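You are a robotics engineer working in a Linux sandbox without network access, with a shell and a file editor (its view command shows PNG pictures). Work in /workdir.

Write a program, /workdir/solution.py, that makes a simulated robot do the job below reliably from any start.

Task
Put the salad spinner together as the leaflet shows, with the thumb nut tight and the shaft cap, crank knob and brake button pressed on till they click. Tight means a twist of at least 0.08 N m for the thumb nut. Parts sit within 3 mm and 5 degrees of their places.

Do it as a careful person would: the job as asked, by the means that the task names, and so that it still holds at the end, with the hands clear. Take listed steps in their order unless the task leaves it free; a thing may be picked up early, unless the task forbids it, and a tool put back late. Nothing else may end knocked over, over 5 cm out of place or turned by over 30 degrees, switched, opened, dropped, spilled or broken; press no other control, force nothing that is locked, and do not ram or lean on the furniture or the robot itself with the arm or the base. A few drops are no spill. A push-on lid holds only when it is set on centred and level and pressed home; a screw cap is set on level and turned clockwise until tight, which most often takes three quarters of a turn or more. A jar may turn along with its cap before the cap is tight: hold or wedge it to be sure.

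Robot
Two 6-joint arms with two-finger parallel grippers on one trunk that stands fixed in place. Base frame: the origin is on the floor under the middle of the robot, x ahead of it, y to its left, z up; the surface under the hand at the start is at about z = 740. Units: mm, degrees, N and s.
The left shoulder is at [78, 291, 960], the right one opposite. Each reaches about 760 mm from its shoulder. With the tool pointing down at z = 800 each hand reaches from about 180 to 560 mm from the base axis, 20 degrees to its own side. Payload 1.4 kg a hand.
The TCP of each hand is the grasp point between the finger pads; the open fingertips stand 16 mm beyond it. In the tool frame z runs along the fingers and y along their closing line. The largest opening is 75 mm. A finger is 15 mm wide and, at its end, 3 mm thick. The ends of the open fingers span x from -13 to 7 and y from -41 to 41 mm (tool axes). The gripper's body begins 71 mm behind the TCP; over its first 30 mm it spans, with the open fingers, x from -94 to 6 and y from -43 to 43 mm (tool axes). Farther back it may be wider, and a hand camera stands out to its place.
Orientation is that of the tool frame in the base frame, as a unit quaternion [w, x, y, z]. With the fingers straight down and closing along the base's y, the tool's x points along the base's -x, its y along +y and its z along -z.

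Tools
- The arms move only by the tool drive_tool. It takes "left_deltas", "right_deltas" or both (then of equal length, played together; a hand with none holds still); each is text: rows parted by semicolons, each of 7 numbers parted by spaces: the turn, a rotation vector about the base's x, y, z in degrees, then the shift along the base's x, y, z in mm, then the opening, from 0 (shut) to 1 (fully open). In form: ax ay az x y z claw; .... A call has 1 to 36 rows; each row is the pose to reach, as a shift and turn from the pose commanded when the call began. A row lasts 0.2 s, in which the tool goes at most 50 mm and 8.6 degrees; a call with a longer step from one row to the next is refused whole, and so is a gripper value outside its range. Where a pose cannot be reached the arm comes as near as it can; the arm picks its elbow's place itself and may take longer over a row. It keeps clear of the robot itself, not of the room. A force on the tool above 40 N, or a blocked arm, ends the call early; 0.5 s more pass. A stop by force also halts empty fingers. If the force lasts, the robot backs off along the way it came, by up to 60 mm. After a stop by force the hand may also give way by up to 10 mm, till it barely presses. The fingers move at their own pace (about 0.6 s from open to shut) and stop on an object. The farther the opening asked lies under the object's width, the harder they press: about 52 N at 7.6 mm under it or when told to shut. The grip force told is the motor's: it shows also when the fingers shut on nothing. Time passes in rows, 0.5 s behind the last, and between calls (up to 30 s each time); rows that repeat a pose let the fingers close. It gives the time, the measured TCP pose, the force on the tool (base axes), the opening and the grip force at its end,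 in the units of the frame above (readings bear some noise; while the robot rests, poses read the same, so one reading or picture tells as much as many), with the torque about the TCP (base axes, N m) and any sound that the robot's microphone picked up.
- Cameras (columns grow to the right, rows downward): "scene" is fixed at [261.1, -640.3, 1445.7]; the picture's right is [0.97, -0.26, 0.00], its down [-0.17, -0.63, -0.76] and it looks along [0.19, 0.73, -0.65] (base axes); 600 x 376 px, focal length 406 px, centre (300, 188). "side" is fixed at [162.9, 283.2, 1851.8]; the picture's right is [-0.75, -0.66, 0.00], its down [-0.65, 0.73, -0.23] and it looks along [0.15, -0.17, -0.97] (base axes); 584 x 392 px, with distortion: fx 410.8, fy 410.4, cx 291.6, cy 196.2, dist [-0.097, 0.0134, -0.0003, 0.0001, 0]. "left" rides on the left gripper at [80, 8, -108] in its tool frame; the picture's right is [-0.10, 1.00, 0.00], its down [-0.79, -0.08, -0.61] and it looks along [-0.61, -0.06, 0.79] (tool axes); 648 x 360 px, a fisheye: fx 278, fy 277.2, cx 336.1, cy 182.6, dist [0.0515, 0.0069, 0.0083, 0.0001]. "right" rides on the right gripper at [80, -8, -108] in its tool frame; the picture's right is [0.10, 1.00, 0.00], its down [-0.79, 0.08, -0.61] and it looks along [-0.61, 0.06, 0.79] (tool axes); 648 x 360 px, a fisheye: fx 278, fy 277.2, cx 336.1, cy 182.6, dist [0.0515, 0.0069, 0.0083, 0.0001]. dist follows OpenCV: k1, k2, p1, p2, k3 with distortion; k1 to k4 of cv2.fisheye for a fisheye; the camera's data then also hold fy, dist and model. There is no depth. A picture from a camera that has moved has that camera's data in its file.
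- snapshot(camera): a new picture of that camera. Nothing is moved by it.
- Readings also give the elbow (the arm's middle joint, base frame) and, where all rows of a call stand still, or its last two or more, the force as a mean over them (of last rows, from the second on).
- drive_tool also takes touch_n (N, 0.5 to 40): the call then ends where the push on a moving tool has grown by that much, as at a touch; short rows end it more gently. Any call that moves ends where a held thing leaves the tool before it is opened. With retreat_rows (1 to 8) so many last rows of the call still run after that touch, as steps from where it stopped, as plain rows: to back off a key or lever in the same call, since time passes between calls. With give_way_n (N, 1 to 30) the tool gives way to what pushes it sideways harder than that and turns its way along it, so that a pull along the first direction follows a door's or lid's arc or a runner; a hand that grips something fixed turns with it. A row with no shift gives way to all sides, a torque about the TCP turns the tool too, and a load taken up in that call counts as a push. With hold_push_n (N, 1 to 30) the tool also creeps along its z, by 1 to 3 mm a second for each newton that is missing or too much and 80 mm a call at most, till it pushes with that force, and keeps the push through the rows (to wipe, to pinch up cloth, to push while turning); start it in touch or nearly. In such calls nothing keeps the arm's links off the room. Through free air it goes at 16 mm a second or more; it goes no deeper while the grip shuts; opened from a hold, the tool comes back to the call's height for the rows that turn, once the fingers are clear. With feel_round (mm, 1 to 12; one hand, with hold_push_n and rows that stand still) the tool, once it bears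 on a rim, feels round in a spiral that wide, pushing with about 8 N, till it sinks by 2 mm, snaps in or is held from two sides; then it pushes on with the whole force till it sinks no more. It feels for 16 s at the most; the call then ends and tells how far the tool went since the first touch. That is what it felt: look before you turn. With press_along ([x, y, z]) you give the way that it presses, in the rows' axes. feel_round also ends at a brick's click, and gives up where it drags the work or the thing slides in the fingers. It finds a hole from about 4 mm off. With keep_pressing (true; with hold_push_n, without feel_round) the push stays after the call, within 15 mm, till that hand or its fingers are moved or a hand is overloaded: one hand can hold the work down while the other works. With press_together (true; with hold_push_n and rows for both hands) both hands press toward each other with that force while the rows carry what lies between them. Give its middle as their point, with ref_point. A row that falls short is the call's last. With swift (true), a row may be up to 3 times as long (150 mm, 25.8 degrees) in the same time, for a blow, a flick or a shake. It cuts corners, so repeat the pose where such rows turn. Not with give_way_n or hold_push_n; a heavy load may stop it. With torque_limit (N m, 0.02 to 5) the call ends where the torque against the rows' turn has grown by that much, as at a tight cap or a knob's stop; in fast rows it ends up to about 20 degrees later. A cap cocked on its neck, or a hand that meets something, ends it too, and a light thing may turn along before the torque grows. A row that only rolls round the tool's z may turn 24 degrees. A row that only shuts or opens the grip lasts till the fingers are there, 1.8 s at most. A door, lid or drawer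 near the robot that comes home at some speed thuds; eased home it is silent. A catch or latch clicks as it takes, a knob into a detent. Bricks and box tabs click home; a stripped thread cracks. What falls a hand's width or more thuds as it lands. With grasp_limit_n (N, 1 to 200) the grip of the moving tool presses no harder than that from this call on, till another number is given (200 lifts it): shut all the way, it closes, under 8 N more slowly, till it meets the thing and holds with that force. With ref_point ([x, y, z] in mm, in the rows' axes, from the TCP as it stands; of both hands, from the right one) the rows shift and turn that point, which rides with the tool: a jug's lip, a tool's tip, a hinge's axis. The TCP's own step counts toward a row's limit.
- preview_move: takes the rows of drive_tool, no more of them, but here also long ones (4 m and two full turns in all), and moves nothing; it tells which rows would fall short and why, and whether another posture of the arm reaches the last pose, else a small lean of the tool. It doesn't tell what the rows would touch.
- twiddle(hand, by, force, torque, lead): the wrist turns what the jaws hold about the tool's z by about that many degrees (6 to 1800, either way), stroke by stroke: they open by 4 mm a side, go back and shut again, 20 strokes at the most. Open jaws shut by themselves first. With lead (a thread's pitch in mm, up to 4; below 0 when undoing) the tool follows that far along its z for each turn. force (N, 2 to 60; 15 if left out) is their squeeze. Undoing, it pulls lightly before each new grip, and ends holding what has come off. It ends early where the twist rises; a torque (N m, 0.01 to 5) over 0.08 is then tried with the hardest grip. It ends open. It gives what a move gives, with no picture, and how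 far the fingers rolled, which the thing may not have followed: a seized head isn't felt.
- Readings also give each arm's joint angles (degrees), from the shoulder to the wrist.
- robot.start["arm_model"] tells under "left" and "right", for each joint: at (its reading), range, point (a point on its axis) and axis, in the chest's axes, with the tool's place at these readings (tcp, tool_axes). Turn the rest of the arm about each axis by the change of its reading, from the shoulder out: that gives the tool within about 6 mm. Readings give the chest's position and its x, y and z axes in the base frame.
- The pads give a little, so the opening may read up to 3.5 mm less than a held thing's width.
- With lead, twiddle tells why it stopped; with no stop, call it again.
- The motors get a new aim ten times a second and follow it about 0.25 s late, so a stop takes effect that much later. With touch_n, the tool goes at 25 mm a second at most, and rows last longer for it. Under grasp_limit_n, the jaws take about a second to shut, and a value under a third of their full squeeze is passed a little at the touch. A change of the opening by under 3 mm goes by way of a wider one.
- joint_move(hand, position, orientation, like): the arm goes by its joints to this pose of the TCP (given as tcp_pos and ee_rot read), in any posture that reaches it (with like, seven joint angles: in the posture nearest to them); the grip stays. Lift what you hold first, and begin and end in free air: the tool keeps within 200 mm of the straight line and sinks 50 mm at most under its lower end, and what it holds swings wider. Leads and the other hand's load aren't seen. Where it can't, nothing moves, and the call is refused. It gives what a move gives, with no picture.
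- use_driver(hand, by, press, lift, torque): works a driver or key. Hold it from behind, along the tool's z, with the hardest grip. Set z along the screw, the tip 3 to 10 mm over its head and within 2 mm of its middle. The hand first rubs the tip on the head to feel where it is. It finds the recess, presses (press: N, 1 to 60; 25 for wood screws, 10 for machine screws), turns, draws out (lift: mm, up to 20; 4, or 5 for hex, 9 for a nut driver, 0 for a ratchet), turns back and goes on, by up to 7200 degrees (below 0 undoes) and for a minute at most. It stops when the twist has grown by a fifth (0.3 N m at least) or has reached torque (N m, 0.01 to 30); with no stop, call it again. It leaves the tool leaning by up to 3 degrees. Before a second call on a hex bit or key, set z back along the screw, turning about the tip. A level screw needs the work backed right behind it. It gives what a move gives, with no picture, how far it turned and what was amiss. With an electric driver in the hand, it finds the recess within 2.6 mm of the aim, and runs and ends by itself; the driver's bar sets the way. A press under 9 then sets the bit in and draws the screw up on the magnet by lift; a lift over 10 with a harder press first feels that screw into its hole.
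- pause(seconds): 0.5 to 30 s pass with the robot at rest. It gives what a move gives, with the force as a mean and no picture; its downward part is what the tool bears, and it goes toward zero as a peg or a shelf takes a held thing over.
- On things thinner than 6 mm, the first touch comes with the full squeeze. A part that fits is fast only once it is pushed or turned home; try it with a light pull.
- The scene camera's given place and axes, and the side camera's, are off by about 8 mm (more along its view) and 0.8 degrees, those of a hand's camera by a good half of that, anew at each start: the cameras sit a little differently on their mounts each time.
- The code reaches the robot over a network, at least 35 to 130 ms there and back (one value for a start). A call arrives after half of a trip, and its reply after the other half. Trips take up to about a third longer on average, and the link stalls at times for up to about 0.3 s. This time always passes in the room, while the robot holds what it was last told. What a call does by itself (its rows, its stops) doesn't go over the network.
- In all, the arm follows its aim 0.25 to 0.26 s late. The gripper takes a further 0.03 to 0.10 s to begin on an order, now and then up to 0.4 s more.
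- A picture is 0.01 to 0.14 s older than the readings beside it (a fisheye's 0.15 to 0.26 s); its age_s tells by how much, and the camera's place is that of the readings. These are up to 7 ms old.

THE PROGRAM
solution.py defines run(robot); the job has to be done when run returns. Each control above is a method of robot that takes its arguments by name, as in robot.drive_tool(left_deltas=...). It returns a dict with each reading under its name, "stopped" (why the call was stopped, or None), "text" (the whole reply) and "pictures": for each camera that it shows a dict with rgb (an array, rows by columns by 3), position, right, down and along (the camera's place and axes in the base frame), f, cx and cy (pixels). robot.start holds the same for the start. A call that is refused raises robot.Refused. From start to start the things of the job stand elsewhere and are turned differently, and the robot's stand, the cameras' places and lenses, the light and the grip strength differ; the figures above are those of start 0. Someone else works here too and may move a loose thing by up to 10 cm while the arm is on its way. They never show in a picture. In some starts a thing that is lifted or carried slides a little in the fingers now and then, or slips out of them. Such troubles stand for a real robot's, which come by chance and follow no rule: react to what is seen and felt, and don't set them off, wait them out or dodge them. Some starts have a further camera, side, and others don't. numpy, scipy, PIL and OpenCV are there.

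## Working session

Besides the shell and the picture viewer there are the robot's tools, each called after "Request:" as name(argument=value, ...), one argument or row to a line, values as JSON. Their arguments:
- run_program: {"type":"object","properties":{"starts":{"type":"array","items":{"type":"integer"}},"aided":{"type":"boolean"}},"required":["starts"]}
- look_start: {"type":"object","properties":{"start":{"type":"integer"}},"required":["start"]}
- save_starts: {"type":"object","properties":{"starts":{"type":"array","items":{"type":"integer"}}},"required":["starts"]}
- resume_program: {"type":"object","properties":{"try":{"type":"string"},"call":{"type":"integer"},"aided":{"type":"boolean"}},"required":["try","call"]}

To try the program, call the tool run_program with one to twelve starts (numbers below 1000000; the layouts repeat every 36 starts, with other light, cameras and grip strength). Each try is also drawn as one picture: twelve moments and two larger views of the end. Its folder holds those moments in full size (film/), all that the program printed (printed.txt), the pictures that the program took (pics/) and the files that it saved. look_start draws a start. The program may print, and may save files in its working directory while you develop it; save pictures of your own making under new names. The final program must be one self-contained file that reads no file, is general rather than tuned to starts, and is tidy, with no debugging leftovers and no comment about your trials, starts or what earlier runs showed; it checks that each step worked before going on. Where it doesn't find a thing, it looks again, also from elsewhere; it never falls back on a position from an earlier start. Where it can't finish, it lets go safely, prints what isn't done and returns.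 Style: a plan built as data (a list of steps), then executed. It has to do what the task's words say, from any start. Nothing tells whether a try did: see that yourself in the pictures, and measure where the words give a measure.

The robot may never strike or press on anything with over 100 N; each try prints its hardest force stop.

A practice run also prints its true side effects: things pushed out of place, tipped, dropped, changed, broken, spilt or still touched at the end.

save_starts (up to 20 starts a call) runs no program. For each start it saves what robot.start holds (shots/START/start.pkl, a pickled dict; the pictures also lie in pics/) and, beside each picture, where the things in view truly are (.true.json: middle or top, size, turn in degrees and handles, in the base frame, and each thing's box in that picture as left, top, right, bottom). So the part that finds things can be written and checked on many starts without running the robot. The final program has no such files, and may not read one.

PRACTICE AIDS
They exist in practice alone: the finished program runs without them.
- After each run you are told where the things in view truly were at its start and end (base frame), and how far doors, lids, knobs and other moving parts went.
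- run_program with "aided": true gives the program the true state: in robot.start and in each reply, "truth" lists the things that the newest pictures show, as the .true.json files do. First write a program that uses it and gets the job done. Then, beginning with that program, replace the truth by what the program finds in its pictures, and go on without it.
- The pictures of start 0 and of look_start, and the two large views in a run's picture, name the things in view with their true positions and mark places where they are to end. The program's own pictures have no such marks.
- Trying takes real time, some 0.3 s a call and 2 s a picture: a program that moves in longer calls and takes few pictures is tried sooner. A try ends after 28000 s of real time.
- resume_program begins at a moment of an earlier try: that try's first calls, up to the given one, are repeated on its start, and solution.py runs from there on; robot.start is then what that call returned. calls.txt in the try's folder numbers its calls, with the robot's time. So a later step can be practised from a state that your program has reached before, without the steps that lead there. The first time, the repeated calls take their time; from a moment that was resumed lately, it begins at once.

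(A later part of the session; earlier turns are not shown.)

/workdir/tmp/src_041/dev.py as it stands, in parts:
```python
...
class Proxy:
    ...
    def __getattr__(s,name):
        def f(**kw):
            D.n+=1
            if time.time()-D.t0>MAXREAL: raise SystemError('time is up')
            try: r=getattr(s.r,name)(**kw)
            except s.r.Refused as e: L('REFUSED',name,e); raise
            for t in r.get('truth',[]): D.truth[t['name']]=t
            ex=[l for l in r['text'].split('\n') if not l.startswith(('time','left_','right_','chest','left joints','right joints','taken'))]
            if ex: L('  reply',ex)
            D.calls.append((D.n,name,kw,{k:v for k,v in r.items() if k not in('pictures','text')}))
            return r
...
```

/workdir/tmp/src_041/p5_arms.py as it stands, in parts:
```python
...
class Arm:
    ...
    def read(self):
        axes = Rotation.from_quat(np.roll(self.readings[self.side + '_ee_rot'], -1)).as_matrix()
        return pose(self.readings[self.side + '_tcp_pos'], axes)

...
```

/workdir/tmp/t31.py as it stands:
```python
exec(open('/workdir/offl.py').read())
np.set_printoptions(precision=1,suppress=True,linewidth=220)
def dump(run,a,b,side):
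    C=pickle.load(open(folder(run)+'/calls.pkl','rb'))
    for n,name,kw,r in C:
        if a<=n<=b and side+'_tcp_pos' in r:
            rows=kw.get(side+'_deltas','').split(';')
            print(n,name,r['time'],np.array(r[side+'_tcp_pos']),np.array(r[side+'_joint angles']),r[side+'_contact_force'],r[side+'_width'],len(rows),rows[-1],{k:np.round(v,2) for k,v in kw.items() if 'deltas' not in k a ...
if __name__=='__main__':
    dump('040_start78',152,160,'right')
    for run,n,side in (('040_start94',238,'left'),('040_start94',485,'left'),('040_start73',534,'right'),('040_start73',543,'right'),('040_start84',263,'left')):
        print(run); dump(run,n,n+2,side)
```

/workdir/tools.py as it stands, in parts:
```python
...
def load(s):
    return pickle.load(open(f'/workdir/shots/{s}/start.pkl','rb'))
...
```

View /workdir/tmp/v.png

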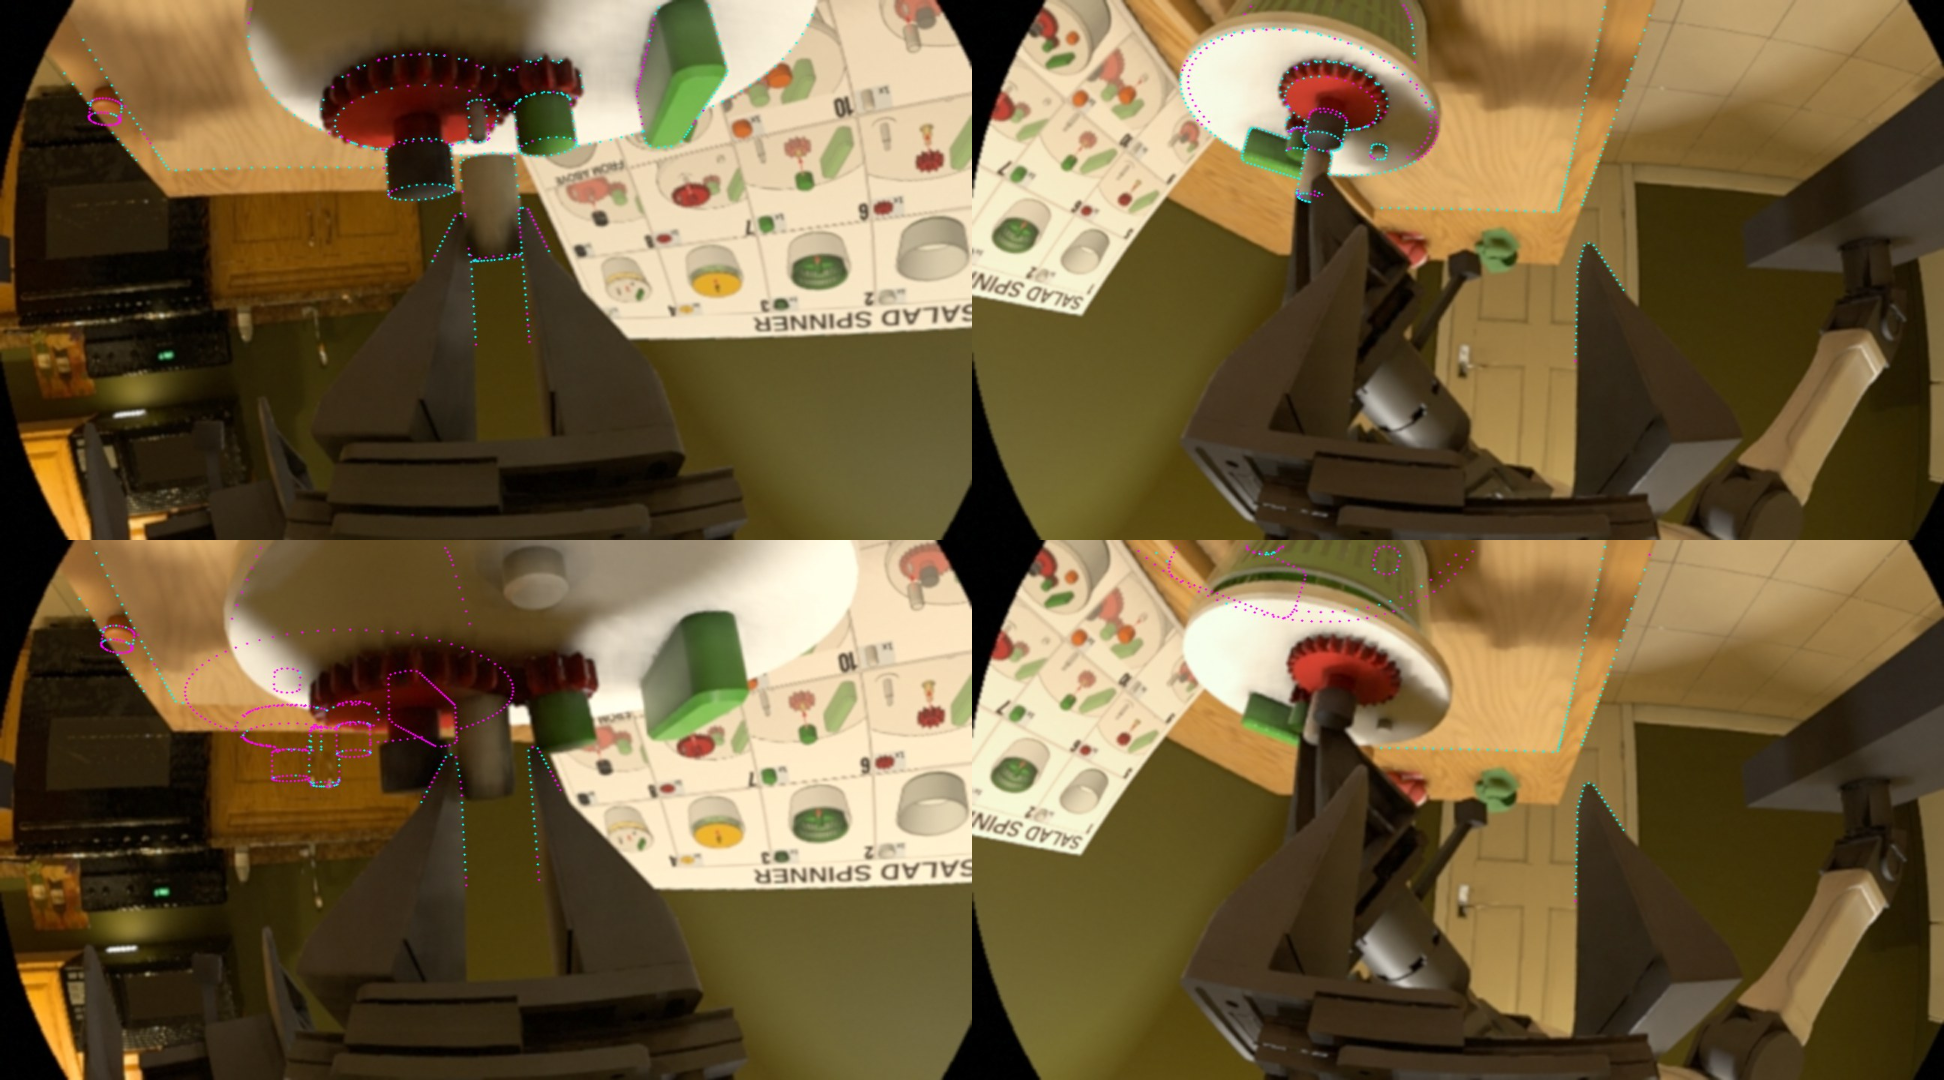

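```bash
cd /workdir; for s in 110 139 248 112 135 141 118 116 129 131 124; do echo "=== $s"; grep -E "TROUBLE|reply|REFUSED|END" runs/041_start$s/log.txt | grep -vE "heard: snap'\]$|torque grew" | cut -c1-250; done
```

```text
=== 110
[62 403s]   reply ['heard: thud', 'stopped in row 8 (left hand): the held thing left the tool; the commanded pose is now the measured one']
[62 403s] TROUBLE the disc slipped out
[533 2717s]   reply ["left hand out of reach, approached as far as the arm can: row 11 (row 11: the arm would meet the robot's body; short by 8.0 mm and 0.0 degrees)"]
[533 2717s] TROUBLE the left arm did not get through
[541 2734s]   reply ["right hand out of reach, approached as far as the arm can: row 12 (row 12: the arm would meet the robot's body; short by 10.0 mm and 3.0 degrees)"]
[541 2734s] TROUBLE the right arm did not get through
[553 2760s]   reply ["left hand out of reach, approached as far as the arm can: row 2 (row 2: the arm would meet the robot's body; short by 8.0 mm and 0.0 degrees)"]
[553 2760s] TROUBLE the left arm did not get through
[557 2779s]   reply ["left hand out of reach, approached as far as the arm can: row 11 (row 11: the arm would meet the robot's body; short by 18.0 mm and 0.0 degrees)"]
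[557 2779s] TROUBLE the left arm did not get through
[617 2982s] END pics 130 cpu 142.69
=== 139
[206 1269s] TROUBLE the wheel does not lie as it seemed
[234 1452s]   reply ['stops so far: 1, the hardest at 40 N', 'stopped in row 4 (right hand): the force on the tool passed its limit at 40 N (the readings are from after the stop); the commanded pose is now the measured one']
[234 1452s] TROUBLE the right arm did not get through
[235 1459s]   reply ['stops so far: 1, the hardest at 40 N']
[236 1471s]   reply ['stops so far: 1, the hardest at 40 N']
[237 1483s]   reply ['stops so far: 1, the hardest at 40 N']
[238 1487s]   reply ['stops so far: 1, the hardest at 40 N']
[239 1496s]   reply ['stops so far: 1, the hardest at 40 N']
[240 1500s]   reply ['stops so far: 1, the hardest at 40 N']
[241 1507s]   reply ['stops so far: 1, the hardest at 40 N']
[242 1510s]   reply ['stops so far: 1, the hardest at 40 N']
[243 1511s]   reply ['stops so far: 1, the hardest at 40 N']
[245 1519s]   reply ['stops so far: 1, the hardest at 40 N']
[246 1524s]   reply ['stops so far: 1, the hardest at 40 N']
[247 1529s]   reply ['stops so far: 1, the hardest at 40 N']
[248 1536s]   reply ['stops so far: 1, the hardest at 40 N']
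[249 1543s]   reply ['stops so far: 1, the hardest at 40 N']
[251 1558s]   reply ['stops so far: 1, the hardest at 40 N']
[252 1564s]   reply ['stops so far: 1, the hardest at 40 N']
[254 1578s]   reply ['stops so far: 1, the hardest at 40 N']
[255 1581s]   reply ['stops so far: 1, the hardest at 40 N']
[256 1585s]   reply ['stops so far: 1, the hardest at 40 N']
[257 1588s]   reply ['stops so far: 1, the hardest at 40 N']
[258 1594s]   reply ['stops so far: 1, the hardest at 40 N']
[259 1600s]   reply ['stops so far: 1, the hardest at 40 N']
[260 1614s]   reply ['stops so far: 1, the hardest at 40 N']
[261 1623s]   reply ['stops so far: 1, the hardest at 40 N']
[262 1627s]   reply ['stops so far: 1, the hardest at 40 N']
[263 1631s]   reply ['stops so far: 1, the hardest at 40 N']
[266 1639s]   reply ['stops so far: 1, the hardest at 40 N']
[267 1642s]   reply ['stops so far: 1, the hardest at 40 N']
[268 1645s]   reply ['stops so far: 1, the hardest at 40 N']
[269 1647s]   reply ['stops so far: 1, the hardest at 40 N']
[270 1650s]   reply ['stops so far: 1, the hardest at 40 N']
[271 1653s]   reply ['stops so far: 1, the hardest at 40 N']
[274 1659s]   reply ['stops so far: 1, the hardest at 40 N']
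[275 1660s]   reply ['stops so far: 1, the hardest at 40 N']
[276 1669s]   reply ['stops so far: 1, the hardest at 40 N']
[277 1671s]   reply ['stops so far: 1, the hardest at 40 N']
[278 1672s]   reply ['stops so far: 1, the hardest at 40 N']
[279 1673s]   reply ['stops so far: 1, the hardest at 40 N']
[282 1684s]   reply ['stops so far: 1, the hardest at 40 N']
[283 1686s]   reply ['stops so far: 1, the hardest at 40 N']
[284 1688s]   reply ['stops so far: 1, the hardest at 40 N']
[285 1690s]   reply ['stops so far: 1, the hardest at 40 N']
[287 1695s]   reply ['stops so far: 1, the hardest at 40 N']
[289 1702s]   reply ['stops so far: 1, the hardest at 40 N']
[290 1705s]   reply ['stops so far: 1, the hardest at 40 N']
[291 1707s]   reply ['stops so far: 1, the hardest at 40 N']
[293 1713s]   reply ['stops so far: 1, the hardest at 40 N']
[295 1718s]   reply ['stops so far: 1, the hardest at 40 N']
[296 1720s]   reply ['stops so far: 1, the hardest at 40 N']
[298 1726s]   reply ['stops so far: 1, the hardest at 40 N']
[299 1727s]   reply ['stops so far: 1, the hardest at 40 N']
[300 1728s]   reply ['stops so far: 1, the hardest at 40 N']
[301 1730s]   reply ['stops so far: 1, the hardest at 40 N']
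[302 1732s]   reply ['stops so far: 1, the hardest at 40 N']
[303 1734s]   reply ['stops so far: 1, the hardest at 40 N']
[304 1736s]   reply ['stops so far: 1, the hardest at 40 N']
[305 1738s]   reply ['stops so far: 1, the hardest at 40 N']
[306 1739s]   reply ['stops so far: 1, the hardest at 40 N']
[307 1740s]   reply ['stops so far: 1, the hardest at 40 N']
[308 1741s]   reply ['stops so far: 1, the hardest at 40 N']
[310 1745s]   reply ['stops so far: 1, the hardest at 40 N']
[311 1747s]   reply ['stops so far: 1, the hardest at 40 N']
[313 1754s]   reply ['stops so far: 1, the hardest at 40 N']
[314 1756s]   reply ['stops so far: 1, the hardest at 40 N']
[315 1758s]   reply ['stops so far: 1, the hardest at 40 N']
[317 1766s]   reply ['stops so far: 1, the hardest at 40 N']
[318 1769s]   reply ['stops so far: 1, the hardest at 40 N']
[320 1774s]   reply ['stops so far: 1, the hardest at 40 N']
[321 1776s]   reply ['stops so far: 1, the hardest at 40 N']
[322 1778s]   reply ['stops so far: 1, the hardest at 40 N']
[323 1779s]   reply ['stops so far: 1, the hardest at 40 N']
[324 1781s]   reply ['stops so far: 1, the hardest at 40 N']
[325 1784s]   reply ['stops so far: 1, the hardest at 40 N']
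[326 1787s]   reply ['stops so far: 1, the hardest at 40 N']
[327 1790s]   reply ['stops so far: 1, the hardest at 40 N']
[328 1792s]   reply ['stops so far: 1, the hardest at 40 N']
[329 1793s]   reply ['stops so far: 1, the hardest at 40 N']
[330 1794s]   reply ['stops so far: 1, the hardest at 40 N']
[331 1797s]   reply ['stops so far: 1, the hardest at 40 N']
[333 1803s]   reply ['stops so far: 1, the hardest at 40 N']
[334 1805s]   reply ['stops so far: 1, the hardest at 40 N']
[336 1812s]   reply ['stops so far: 1, the hardest at 40 N']
[337 1815s]   reply ['stops so far: 1, the hardest at 40 N']
[339 1823s]   reply ['stops so far: 1, the hardest at 40 N']
[340 1824s]   reply ['stops so far: 1, the hardest at 40 N']
[341 1826s]   reply ['stops so far: 1, the hardest at 40 N']
[342 1829s]   reply ['stops so far: 1, the hardest at 40 N']
[343 1831s]   reply ['stops so far: 1, the hardest at 40 N']
[344 1836s]   reply ['stops so far: 1, the hardest at 40 N']
[345 1841s]   reply ['stops so far: 1, the hardest at 40 N']
[346 1845s]   reply ['stops so far: 1, the hardest at 40 N']
[347 1850s]   reply ['stops so far: 1, the hardest at 40 N']
[350 1862s]   reply ['stops so far: 1, the hardest at 40 N']
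[351 1865s]   reply ['stops so far: 1, the hardest at 40 N']
[352 1869s]   reply ['stops so far: 1, the hardest at 40 N']
[355 1879s]   reply ['stops so far: 1, the hardest at 40 N']
[356 1883s]   reply ['stops so far: 1, the hardest at 40 N']
[357 1885s]   reply ['stops so far: 1, the hardest at 40 N']
[358 1895s]   reply ['stops so far: 1, the hardest at 40 N']
[359 1901s]   reply ['stops so far: 1, the hardest at 40 N']
[360 1903s]   reply ['stops so far: 1, the hardest at 40 N']
[361 1905s]   reply ['stops so far: 1, the hardest at 40 N']
[364 1921s]   reply ['stops so far: 1, the hardest at 40 N']
[365 1924s]   reply ['stops so far: 1, the hardest at 40 N']
[366 1926s]   reply ['stops so far: 1, the hardest at 40 N']
[367 1928s]   reply ['stops so far: 1, the hardest at 40 N']
[369 1933s]   reply ['stops so far: 1, the hardest at 40 N']
[370 1935s]   reply ['stops so far: 1, the hardest at 40 N']
[371 1936s]   reply ['stops so far: 1, the hardest at 40 N']
[372 1938s]   reply ['stops so far: 1, the hardest at 40 N']
[373 1940s]   reply ['stops so far: 1, the hardest at 40 N']
[374 1943s]   reply ['stops so far: 1, the hardest at 40 N']
[375 1947s]   reply ['stops so far: 1, the hardest at 40 N']
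[376 1966s]   reply ['stops so far: 1, the hardest at 40 N']
[377 1969s]   reply ['stops so far: 1, the hardest at 40 N']
[378 1973s]   reply ['stops so far: 1, the hardest at 40 N']
[380 1980s]   reply ['stops so far: 1, the hardest at 40 N']
[381 1982s]   reply ['stops so far: 1, the hardest at 40 N']
[382 1985s]   reply ['stops so far: 1, the hardest at 40 N']
[383 1988s]   reply ['stops so far: 1, the hardest at 40 N']
[384 1991s]   reply ['stops so far: 1, the hardest at 40 N']
[385 2010s]   reply ['stops so far: 1, the hardest at 40 N']
[386 2012s]   reply ['stops so far: 1, the hardest at 40 N']
[387 2014s]   reply ['stops so far: 1, the hardest at 40 N']
[389 2022s]   reply ['stops so far: 1, the hardest at 40 N']
[390 2024s]   reply ['stops so far: 1, the hardest at 40 N']
[391 2027s]   reply ['stops so far: 1, the hardest at 40 N']
[392 2030s]   reply ['stops so far: 1, the hardest at 40 N']
[393 2034s]   reply ['stops so far: 1, the hardest at 40 N']
[394 2053s]   reply ['stops so far: 1, the hardest at 40 N']
[395 2057s]   reply ['stops so far: 1, the hardest at 40 N']
[396 2058s]   reply ['stops so far: 1, the hardest at 40 N']
[398 2066s]   reply ['stops so far: 1, the hardest at 40 N']
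[399 2068s]   reply ['stops so far: 1, the hardest at 40 N']
[400 2070s]   reply ['stops so far: 1, the hardest at 40 N']
[401 2074s]   reply ['stops so far: 1, the hardest at 40 N']
[402 2079s]   reply ['stops so far: 1, the hardest at 40 N']
[403 2105s]   reply ['stops so far: 1, the hardest at 40 N']
[404 2108s]   reply ['stops so far: 1, the hardest at 40 N']
[405 2113s]   reply ['stops so far: 1, the hardest at 40 N']
[407 2124s]   reply ['stops so far: 1, the hardest at 40 N']
[408 2127s]   reply ['stops so far: 1, the hardest at 40 N']
[409 2129s]   reply ['stops so far: 1, the hardest at 40 N']
[410 2132s]   reply ['stops so far: 1, the hardest at 40 N']
[411 2137s]   reply ['stops so far: 1, the hardest at 40 N']
[412 2165s]   reply ['stops so far: 1, the hardest at 40 N']
[413 2169s]   reply ['stops so far: 1, the hardest at 40 N']
[414 2171s]   reply ['stops so far: 1, the hardest at 40 N']
[416 2181s]   reply ['stops so far: 1, the hardest at 40 N']
[417 2185s]   reply ['stops so far: 1, the hardest at 40 N']
[418 2188s]   reply ['stops so far: 1, the hardest at 40 N']
[419 2193s]   reply ['stops so far: 1, the hardest at 40 N']
[420 2198s]   reply ['stops so far: 1, the hardest at 40 N']
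[421 2224s]   reply ['stops so far: 1, the hardest at 40 N']
[422 2228s]   reply ['stops so far: 1, the hardest at 40 N']
[423 2231s]   reply ['stops so far: 1, the hardest at 40 N']
[425 2240s]   reply ['stops so far: 1, the hardest at 40 N']
[426 2243s]   reply ['stops so far: 1, the hardest at 40 N']
[427 2245s]   reply ['stops so far: 1, the hardest at 40 N']
[428 2249s]   reply ['stops so far: 1, the hardest at 40 N']
[429 2254s]   reply ['stops so far: 1, the hardest at 40 N']
[430 2281s]   reply ['stops so far: 1, the hardest at 40 N']
[431 2284s]   reply ['stops so far: 1, the hardest at 40 N']
[432 2286s]   reply ['stops so far: 1, the hardest at 40 N']
[434 2295s]   reply ['stops so far: 1, the hardest at 40 N']
[435 2297s]   reply ['stops so far: 1, the hardest at 40 N']
[436 2300s]   reply ['stops so far: 1, the hardest at 40 N']
[437 2303s]   reply ['stops so far: 1, the hardest at 40 N']
[438 2307s]   reply ['stops so far: 1, the hardest at 40 N']
[439 2327s]   reply ['stops so far: 1, the hardest at 40 N']
[440 2330s]   reply ['stops so far: 1, the hardest at 40 N']
[441 2332s]   reply ['stops so far: 1, the hardest at 40 N']
[443 2341s]   reply ['stops so far: 1, the hardest at 40 N']
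[444 2343s]   reply ['stops so far: 1, the hardest at 40 N']
[445 2346s]   reply ['stops so far: 1, the hardest at 40 N']
[446 2349s]   reply ['stops so far: 1, the hardest at 40 N']
[447 2353s]   reply ['stops so far: 1, the hardest at 40 N']
[448 2372s]   reply ['stops so far: 1, the hardest at 40 N']
[449 2375s]   reply ['stops so far: 1, the hardest at 40 N']
[450 2377s]   reply ['stops so far: 1, the hardest at 40 N']
[452 2385s]   reply ['stops so far: 1, the hardest at 40 N']
[453 2388s]   reply ['stops so far: 1, the hardest at 40 N']
[454 2390s]   reply ['stops so far: 1, the hardest at 40 N']
[455 2394s]   reply ['stops so far: 1, the hardest at 40 N']
[456 2398s]   reply ['stops so far: 1, the hardest at 40 N']
[457 2417s]   reply ['stops so far: 1, the hardest at 40 N']
[458 2420s]   reply ['stops so far: 1, the hardest at 40 N']
[459 2423s]   reply ['stops so far: 1, the hardest at 40 N']
[461 2434s]   reply ['stops so far: 1, the hardest at 40 N']
[462 2436s]   reply ['stops so far: 1, the hardest at 40 N']
[463 2438s]   reply ['stops so far: 1, the hardest at 40 N']
[464 2442s]   reply ['stops so far: 1, the hardest at 40 N']
[465 2446s]   reply ['stops so far: 1, the hardest at 40 N']
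[466 2469s]   reply ['stops so far: 1, the hardest at 40 N']
[467 2472s]   reply ['stops so far: 1, the hardest at 40 N']
[468 2474s]   reply ['stops so far: 1, the hardest at 40 N']
[470 2481s]   reply ['stops so far: 1, the hardest at 40 N']
[471 2483s]   reply ['stops so far: 1, the hardest at 40 N']
[472 2485s]   reply ['stops so far: 1, the hardest at 40 N']
[473 2487s]   reply ['stops so far: 1, the hardest at 40 N']
[474 2491s]   reply ['stops so far: 1, the hardest at 40 N']
[475 2511s]   reply ['stops so far: 1, the hardest at 40 N']
[476 2514s]   reply ['stops so far: 1, the hardest at 40 N']
[477 2516s]   reply ['stops so far: 1, the hardest at 40 N']
[479 2524s]   reply ['stops so far: 1, the hardest at 40 N']
[480 2525s]   reply ['stops so far: 1, the hardest at 40 N']
[481 2527s]   reply ['stops so far: 1, the hardest at 40 N']
[482 2531s]   reply ['stops so far: 1, the hardest at 40 N']
[483 2535s]   reply ['stops so far: 1, the hardest at 40 N']
[484 2556s]   reply ['stops so far: 1, the hardest at 40 N']
[485 2560s]   reply ['stops so far: 1, the hardest at 40 N']
[486 2562s]   reply ['stops so far: 1, the hardest at 40 N']
[488 2571s]   reply ['stops so far: 1, the hardest at 40 N']
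[489 2573s]   reply ['stops so far: 1, the hardest at 40 N']
[490 2575s]   reply ['stops so far: 1, the hardest at 40 N']
[491 2579s]   reply ['stops so far: 1, the hardest at 40 N']
[492 2583s]   reply ['stops so far: 1, the hardest at 40 N']
[493 2603s]   reply ['stops so far: 1, the hardest at 40 N']
[494 2605s]   reply ['stops so far: 1, the hardest at 40 N']
[495 2608s]   reply ['stops so far: 1, the hardest at 40 N']
[497 2617s]   reply ['stops so far: 1, the hardest at 40 N']
[498 2619s]   reply ['stops so far: 1, the hardest at 40 N']
[499 2622s]   reply ['stops so far: 1, the hardest at 40 N']
[500 2626s]   reply ['stops so far: 1, the hardest at 40 N']
[501 2631s]   reply ['stops so far: 1, the hardest at 40 N']
[502 2651s]   reply ['stops so far: 1, the hardest at 40 N']
[503 2654s]   reply ['stops so far: 1, the hardest at 40 N']
[504 2656s]   reply ['stops so far: 1, the hardest at 40 N']
[506 2665s]   reply ['stops so far: 1, the hardest at 40 N']
[507 2672s]   reply ['stops so far: 1, the hardest at 40 N']
[508 2675s]   reply ['stops so far: 1, the hardest at 40 N']
[509 2677s]   reply ['stops so far: 1, the hardest at 40 N']
[510 2682s]   reply ['stops so far: 1, the hardest at 40 N']
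[511 2706s]   reply ['stops so far: 1, the hardest at 40 N']
[512 2709s]   reply ['stops so far: 1, the hardest at 40 N']
[513 2711s]   reply ['stops so far: 1, the hardest at 40 N']
[515 2719s]   reply ['stops so far: 1, the hardest at 40 N']
[516 2722s]   reply ['stops so far: 1, the hardest at 40 N']
[517 2724s]   reply ['stops so far: 1, the hardest at 40 N']
[518 2727s]   reply ['stops so far: 1, the hardest at 40 N']
[519 2732s]   reply ['stops so far: 1, the hardest at 40 N']
[521 2738s]   reply ['stops so far: 1, the hardest at 40 N']
[522 2740s]   reply ['stops so far: 1, the hardest at 40 N']
[524 2746s]   reply ['stops so far: 1, the hardest at 40 N']
[525 2749s]   reply ['stops so far: 1, the hardest at 40 N']
[526 2753s]   reply ['stops so far: 1, the hardest at 40 N']
[528 2760s]   reply ['stops so far: 1, the hardest at 40 N']
[529 2763s]   reply ['stops so far: 1, the hardest at 40 N']
[531 2770s]   reply ['stops so far: 1, the hardest at 40 N']
[532 2773s]   reply ['stops so far: 1, the hardest at 40 N']
[533 2774s]   reply ['stops so far: 1, the hardest at 40 N']
[534 2778s]   reply ['stops so far: 1, the hardest at 40 N']
[536 2784s]   reply ['stops so far: 1, the hardest at 40 N']
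[538 2791s]   reply ['stops so far: 1, the hardest at 40 N']
[539 2794s]   reply ['stops so far: 1, the hardest at 40 N']
[540 2797s]   reply ['stops so far: 1, the hardest at 40 N']
[541 2801s]   reply ['stops so far: 1, the hardest at 40 N']
[542 2803s]   reply ['stops so far: 1, the hardest at 40 N']
[543 2806s]   reply ['stops so far: 1, the hardest at 40 N']
[545 2813s]   reply ['stops so far: 1, the hardest at 40 N']
[546 2816s]   reply ['stops so far: 1, the hardest at 40 N']
[547 2819s]   reply ['stops so far: 1, the hardest at 40 N']
[548 2823s]   reply ['stops so far: 1, the hardest at 40 N']
[549 2826s]   reply ['stops so far: 1, the hardest at 40 N']
[550 2828s]   reply ['stops so far: 1, the hardest at 40 N']
[552 2835s]   reply ['stops so far: 1, the hardest at 40 N']
[553 2837s]   reply ['stops so far: 1, the hardest at 40 N']
[554 2838s]   reply ['stops so far: 1, the hardest at 40 N']
[555 2840s]   reply ['stops so far: 1, the hardest at 40 N']
[556 2843s]   reply ['stops so far: 1, the hardest at 40 N']
[557 2847s]   reply ['stops so far: 1, the hardest at 40 N']
[558 2851s]   reply ['stops so far: 1, the hardest at 40 N']
[559 2856s]   reply ['stops so far: 1, the hardest at 40 N']
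[560 2860s]   reply ['stops so far: 1, the hardest at 40 N']
[563 2870s]   reply ['stops so far: 1, the hardest at 40 N']
[564 2873s]   reply ['stops so far: 1, the hardest at 40 N']
[567 2883s]   reply ['stops so far: 1, the hardest at 40 N']
[568 2884s]   reply ['stops so far: 1, the hardest at 40 N']
[569 2895s]   reply ['heard: snap', 'stops so far: 1, the hardest at 40 N']
[570 2898s]   reply ['stops so far: 1, the hardest at 40 N']
[571 2900s]   reply ['stops so far: 1, the hardest at 40 N']
[572 2902s]   reply ['stops so far: 1, the hardest at 40 N']
[575 2917s]   reply ['stops so far: 1, the hardest at 40 N']
[576 2920s]   reply ['stops so far: 1, the hardest at 40 N']
[577 2923s]   reply ['stops so far: 1, the hardest at 40 N']
[578 2926s]   reply ['stops so far: 1, the hardest at 40 N']
[580 2931s]   reply ['stops so far: 1, the hardest at 40 N']
[581 2934s]   reply ['stops so far: 1, the hardest at 40 N']
[582 2936s]   reply ['stops so far: 1, the hardest at 40 N']
[584 2942s]   reply ['stops so far: 1, the hardest at 40 N']
[585 2946s]   reply ['stops so far: 1, the hardest at 40 N']
[587 2951s]   reply ['stops so far: 1, the hardest at 40 N']
[589 2961s]   reply ['stops so far: 1, the hardest at 40 N']
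[590 2964s]   reply ['stops so far: 1, the hardest at 40 N']
[592 2971s]   reply ['stops so far: 1, the hardest at 40 N']
[593 2972s]   reply ['stops so far: 1, the hardest at 40 N']
[594 2973s]   reply ['stops so far: 1, the hardest at 40 N']
[595 2977s]   reply ['stops so far: 1, the hardest at 40 N']
[596 2979s]   reply ['stops so far: 1, the hardest at 40 N']
[597 2983s]   reply ['stops so far: 1, the hardest at 40 N']
[598 2987s]   reply ['stops so far: 1, the hardest at 40 N']
[599 2991s]   reply ['stops so far: 1, the hardest at 40 N']
[602 3004s]   reply ['stops so far: 1, the hardest at 40 N']
[603 3007s]   reply ['stops so far: 1, the hardest at 40 N']
[604 3010s]   reply ['stops so far: 1, the hardest at 40 N']
[605 3013s]   reply ['stops so far: 1, the hardest at 40 N']
[606 3016s]   reply ['stops so far: 1, the hardest at 40 N']
[607 3019s]   reply ['stops so far: 1, the hardest at 40 N']
[610 3030s]   reply ['stops so far: 1, the hardest at 40 N']
[611 3033s]   reply ['stops so far: 1, the hardest at 40 N']
[612 3034s]   reply ['stops so far: 1, the hardest at 40 N']
[613 3043s]   reply ['stops so far: 1, the hardest at 40 N']
[614 3045s]   reply ['stops so far: 1, the hardest at 40 N']
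[615 3060s]   reply ['heard: snap', 'stops so far: 1, the hardest at 40 N']
[616 3063s]   reply ['stops so far: 1, the hardest at 40 N']
[617 3065s]   reply ['stops so far: 1, the hardest at 40 N']
[620 3078s]   reply ['stops so far: 1, the hardest at 40 N']
[621 3080s]   reply ['stops so far: 1, the hardest at 40 N']
[622 3083s]   reply ['stops so far: 1, the hardest at 40 N']
[623 3084s]   reply ['stops so far: 1, the hardest at 40 N']
[624 3086s]   reply ['stops so far: 1, the hardest at 40 N']
[625 3090s]   reply ['stops so far: 1, the hardest at 40 N']
[626 3092s]   reply ['stops so far: 1, the hardest at 40 N']
[626 3092s] END pics 128 cpu 138.33
=== 248
[169 1058s] TROUBLE the cap does not lie as it seemed
[774 3693s] TROUBLE the right arm does not reach
[823 3849s] END pics 168 cpu 199.23
=== 112
[578 2944s] END pics 117 cpu 117.89
=== 135
[158 920s]   reply ["right hand out of reach, approached as far as the arm can: row 11 (row 11: the arm would meet the robot's body; short by 0.0 mm and 1.0 degrees)"]
[530 2624s] END pics 112 cpu 110.04
=== 141
[553 2832s] END pics 118 cpu 120.64
=== 118
[511 2632s] END pics 113 cpu 112.18
=== 116
[120 721s] TROUBLE the gear does not lie as it seemed
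[500 2432s] END pics 114 cpu 106.59
=== 129
[102 617s] TROUBLE the right arm does not reach
[261 1566s] TROUBLE the left arm does not reach
[737 3382s] END pics 150 cpu 162.52
=== 131
[583 2903s] TROUBLE the button does not go on
[635 3068s] END pics 136 cpu 135.25
=== 124
[170 928s] TROUBLE the hand does not get to the cap
[177 956s] TROUBLE the hand does not get to the cap
[526 2486s] END pics 112 cpu 112.35
```

```bash
cd /workdir; cat > tmp/t41.py <<'E'
import pickle,glob,numpy as np
# openings that were not reached
for f in sorted(glob.glob('/workdir/runs/04[01]_start*/calls.pkl')):
    C=pickle.load(open(f,'rb')); out=[]
    for n,name,kw,r in C:
        for s in ('left','right'):
            t=kw.get(s+'_deltas')
            if t and s+'_width' in r:
                o=float(t.split(';')[-1].split()[-1])*75
                if o>0 and abs(r[s+'_width']-o)>1.0: out.append((n,round(o,1),r[s+'_width'],len(t.split(';'))))
    print(f.split('/')[-2],out)
E
python3 tmp/t41.py
```

```text
040_start128 []
040_start136 []
040_start73 []
040_start75 []
040_start78 [(198, 48.5, 49.7, 14), (199, 48.5, 52.0, 14)]
040_start83 [(188, 40.0, 44.7, 14), (189, 40.0, 41.3, 13)]
040_start84 [(217, 38.0, 51.1, 3)]
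040_start94 [(146, 48.5, 50.3, 11), (147, 48.5, 50.3, 10)]
041_start110 []
041_start112 []
041_start116 [(165, 40.0, 41.9, 10), (166, 40.0, 41.9, 9)]
041_start118 []
041_start124 [(164, 33.0, 36.1, 10)]
041_start129 [(188, 40.0, 42.0, 11)]
041_start131 []
041_start134 [(171, 40.0, 44.2, 11), (522, 29.8, 23.1, 1), (523, 29.8, 22.9, 5)]
041_start135 []
041_start139 [(162, 40.0, 45.4, 14)]
041_start141 []
041_start248 []
```

```bash
cd /workdir; sed -i "s/'taken'))\]/'taken','stops so far'))]/" src/dev.py; grep -v "stops so far: 1, the hardest at 40 N'\]$" runs/041_start139/log.txt | sed -n '/checkpoint wheel/,/checkpoint nut/p' | grep -v "update\|search" | cut -c1-240; cat > tmp/t40.py <<'E'
exec(open('/workdir/tmp/t31.py').read().split("if __name__")[0])
dump('041_start139',228,238,'right')
E
python3 tmp/t40.py;  ls runs/041_start139 | grep -E "^o02[0-5]" | tr '\n' ' '; grep -E "^\[(2[0-9]) .*E\[" runs/041_start139/log.txt | cut -c1-100
```

```text
[192 1194s] == checkpoint wheel call 192
[200 1241s]   choose wheel 0.73 lead 0.72
[200 1241s]   pin 2 lead -0.57 wheel E[ 577.2 -213.7  763. ] y-5 t0.6 
[204 1259s]   pin 3 lead 3.54 wheel E[ 577.  -215.3  763.2] y-50 t0.6 
[204 1259s] located wheel E[ 577.  -215.3  763.2] y-50 t0.6 
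[204 1259s] move wheel right last cost 6.08 site (0, 0, 18) pick [  6.  66.  47.  63.  65. -96.] pitch 24 goal [503.  36. 852.] [40. 54. 47. 50. 99. 21.] pitch 24 tilt 0 yaw -135
[206 1269s] TROUBLE the wheel does not lie as it seemed
[213 1313s]   choose wheel 0.63 lead 0.62
[213 1313s]   pin 2 lead -1.82 wheel E[ 584.7 -214.3  763.1] y-5 t0.3 
[217 1332s]   pin 3 lead 12.15 wheel E[ 583.8 -214.   763.4] y-46 t0.3 
[217 1332s] located wheel E[ 583.8 -214.   763.4] y-46 t0.3 
[217 1332s] move wheel right last cost 6.41 site (0, 0, 18) pick [  7.  63.  51.  55.  65. -84.] pitch 24 goal [503.  37. 852.] [40. 54. 47. 50. 99. 21.] pitch 24 tilt 0 yaw -120
[219 1340s]   pin 4 lead 11.50 wheel E[ 586.9 -212.7  763. ] y-46 t0.3 
[221 1347s]   settled [-0.2  0.5 -1.4] trim [-0.04 -0.37 -0.2   0.07 -0.12 -0.17]
[223 1356s]   fingers 0 16.60 tool [ 588.3 -215.7  782. ]
[224 1363s] took wheel E[ 593.7 -211.9  806.7] y-46 t1.1  w 16.60
[229 1409s]   watch 2 [571.8 180.6 967.6] [  3.  48.  46.  66.  43. -63.]
[231 1418s]   in hand wheel E[494.7  31.3 905.4] y-122 t1.5  miss [-7.9 -5.7 41.5] | lid E[539.2   8.6 861.1] y143 t0.1 
[234 1452s]   reply ['stops so far: 1, the hardest at 40 N', 'stopped in row 4 (right hand): the force on the tool passed its limit at 40 N (the readings are from after the stop); the commanded pose is now the measured one']
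[234 1452s] TROUBLE the right arm did not get through
[250 1549s]   choose wheel 0.73 lead 0.72
[250 1549s]   pin 2 lead 14.73 wheel E[390.8 138.9 763.9] y-85 t0.2 
[250 1549s] located wheel E[390.8 138.9 763.9] y-85 t0.2 
[250 1550s] move wheel left last cost 4.40 site (0, 0, 18) pick [ 27.  34. 106.  39. 107.  93.] pitch 16 goal [502.  37. 852.] [31. 56. 44. 63. 91.  2.] pitch 16 tilt 0 yaw 180
[253 1571s]   pin 3 lead 26.02 wheel E[390.4 139.4 764. ] y-86 t0.3 
[256 1585s]   settled [-0.2 -0.2 -0.1] trim [-0.01  0.01 -0.49  0.47 -0.    0.12]
[258 1594s]   fingers 0 16.80 tool [388.8 137.  780.8]
[259 1600s] took wheel E[391.7 139.2 798.2] y-85 t0.2  w 16.80
[263 1631s]   watch 2 [ 549.1 -115.5  967.7] [ 12.  28.  79.  30.  50. -45.]
[265 1635s]   in hand wheel E[494.4  40.3 916.8] y-178 t0.7  miss [-7.6  3.2 52.8] | lid E[538.7   9.  861.2] y143 t0.2 
[271 1653s]   settled [ 0.8 -0.4  0.7] trim [-0.   -0.09  0.14 -0.23  0.03  0.13]
[273 1656s]   in hand wheel E[502.4  36.3 903.8] y175 t0.2  miss [ 0.5 -0.8 39.8] | lid E[538.6   9.  861.2] y143 t0.2 
[274 1659s]   settled [-0.1  0.4 -1.8] trim [-0.   -0.09  0.14 -0.23  0.03  0.13]
[276 1669s]   press 3 {}  off [-0.5 -0.2 -1.2] F [2.3, -0.5, 1.3] w 16.80 
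[281 1679s]   choose wheel 0.77 lead 0.77
[281 1680s] checked lid wheel E[501.8  37.9 864.1] y176 t0.2 
[281 1680s] == checkpoint nut call 281
228 drive_tool 478.6 [493.1  53.4 948.9] [40.4 54.6  0.  33.9 62.7 99.6 21.6] [2.9, 2.1, 0.5] 16.6 1  {} None
229 drive_tool 481.8 [492.4  53.1 948.1] [40.4 54.5  0.  34.1 62.6 99.6 21.6] [0.4, 0.0, -0.1] 16.6 1  {} None
232 drive_tool 485.6 [497.5  56.4 940.4] [ 40.4  58.4   0.   28.5  65.2 100.8  26.9] [2.8, 1.9, 0.7] 16.6 12 1.336 0.488 -5.387 5.119 5.561 -5.915 0.000 {} None
233 drive_tool 488.1 [497.7  56.3 937.9] [ 40.5  59.4   0.   26.9  66.2 101.2  27. ] [0.1, -1.0, -1.8] 16.6 10 0.200 -0.466 -0.111 1.276 1.190 2.622 0.000 {} None
234 drive_tool 489.4 [488.   48.2 932.2] [ 40.2  57.9   0.   30.3  67.  100.1  26.2] [2.2, 1.8, 0.1] 16.6 10 0.580 -0.610 0.071 1.134 1.255 4.447 0.000 {} stopped in row 4 (right hand): the force on the tool passed its limit at 40 N (the readings are from after the stop); the commanded pose is now the measured one
235 joint_move 490.3 [488.7  48.6 923.5] [ 40.2  59.2   0.   29.7  67.2 100.1  26.2] [4.3, 5.2, 1.3] 16.6 1  {} None
236 drive_tool 493.5 [489.9  49.7 927.6] [ 40.2  58.5   0.   30.3  66.4 100.1  26.2] [3.7, 3.0, -0.5] 16.6 1  {} None
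237 drive_tool 496.7 [489.8  49.6 928. ] [ 40.2  58.3   0.   30.5  66.3 100.1  26.2] [2.1, 1.7, -0.8] 16.6 1  {} None
238 joint_move 497.5 [489.8  49.5 925.8] [ 40.1  58.4   0.   30.8  66.1 100.   26.2] [3.9, 3.7, 2.0] 16.6 1  {} None
o0200_right.jpg o0204_right.jpg o0206_right.jpg o0210_right.jpg o0213_right.jpg o0217_right.jpg o0219_right.jpg o0230_right.jpg o0231_left.jpg o0244_right.jpg o0250_left.jpg o0253_left.jpg [24 140s]    lid E[ 503.  -382.8  772. ] y0 t0.8 
[24 140s]    disc E[435.5 411.5 775.2] y-0 t0.5 
[24 140s]    basket E[552.7 215.4 789.8] y0 t0.2 
[24 140s]    bowl E[537.3   9.9 799.5] y0 t0.2 
[24 140s]    board E[491.9  10.1 765. ] y-0 t0.0 
[24 140s]    wheel E[ 573.8 -213.6  763.3] y9 t0.2 
[24 140s]    gear E[405.4 203.5 758.1] y-14 t0.1 
[24 140s]    cap E[368.7 -84.8 760. ] y0 t0.4 
[24 140s]    nut E[ 303.2 -411.5  758.8] y-0 t0.1 
[24 140s]    knob E[ 363.6 -229.1  767.6] y-0 t0.5 
[24 140s]    button E[ 604.9 -127.4  758.6] y-0 t0.2 
```

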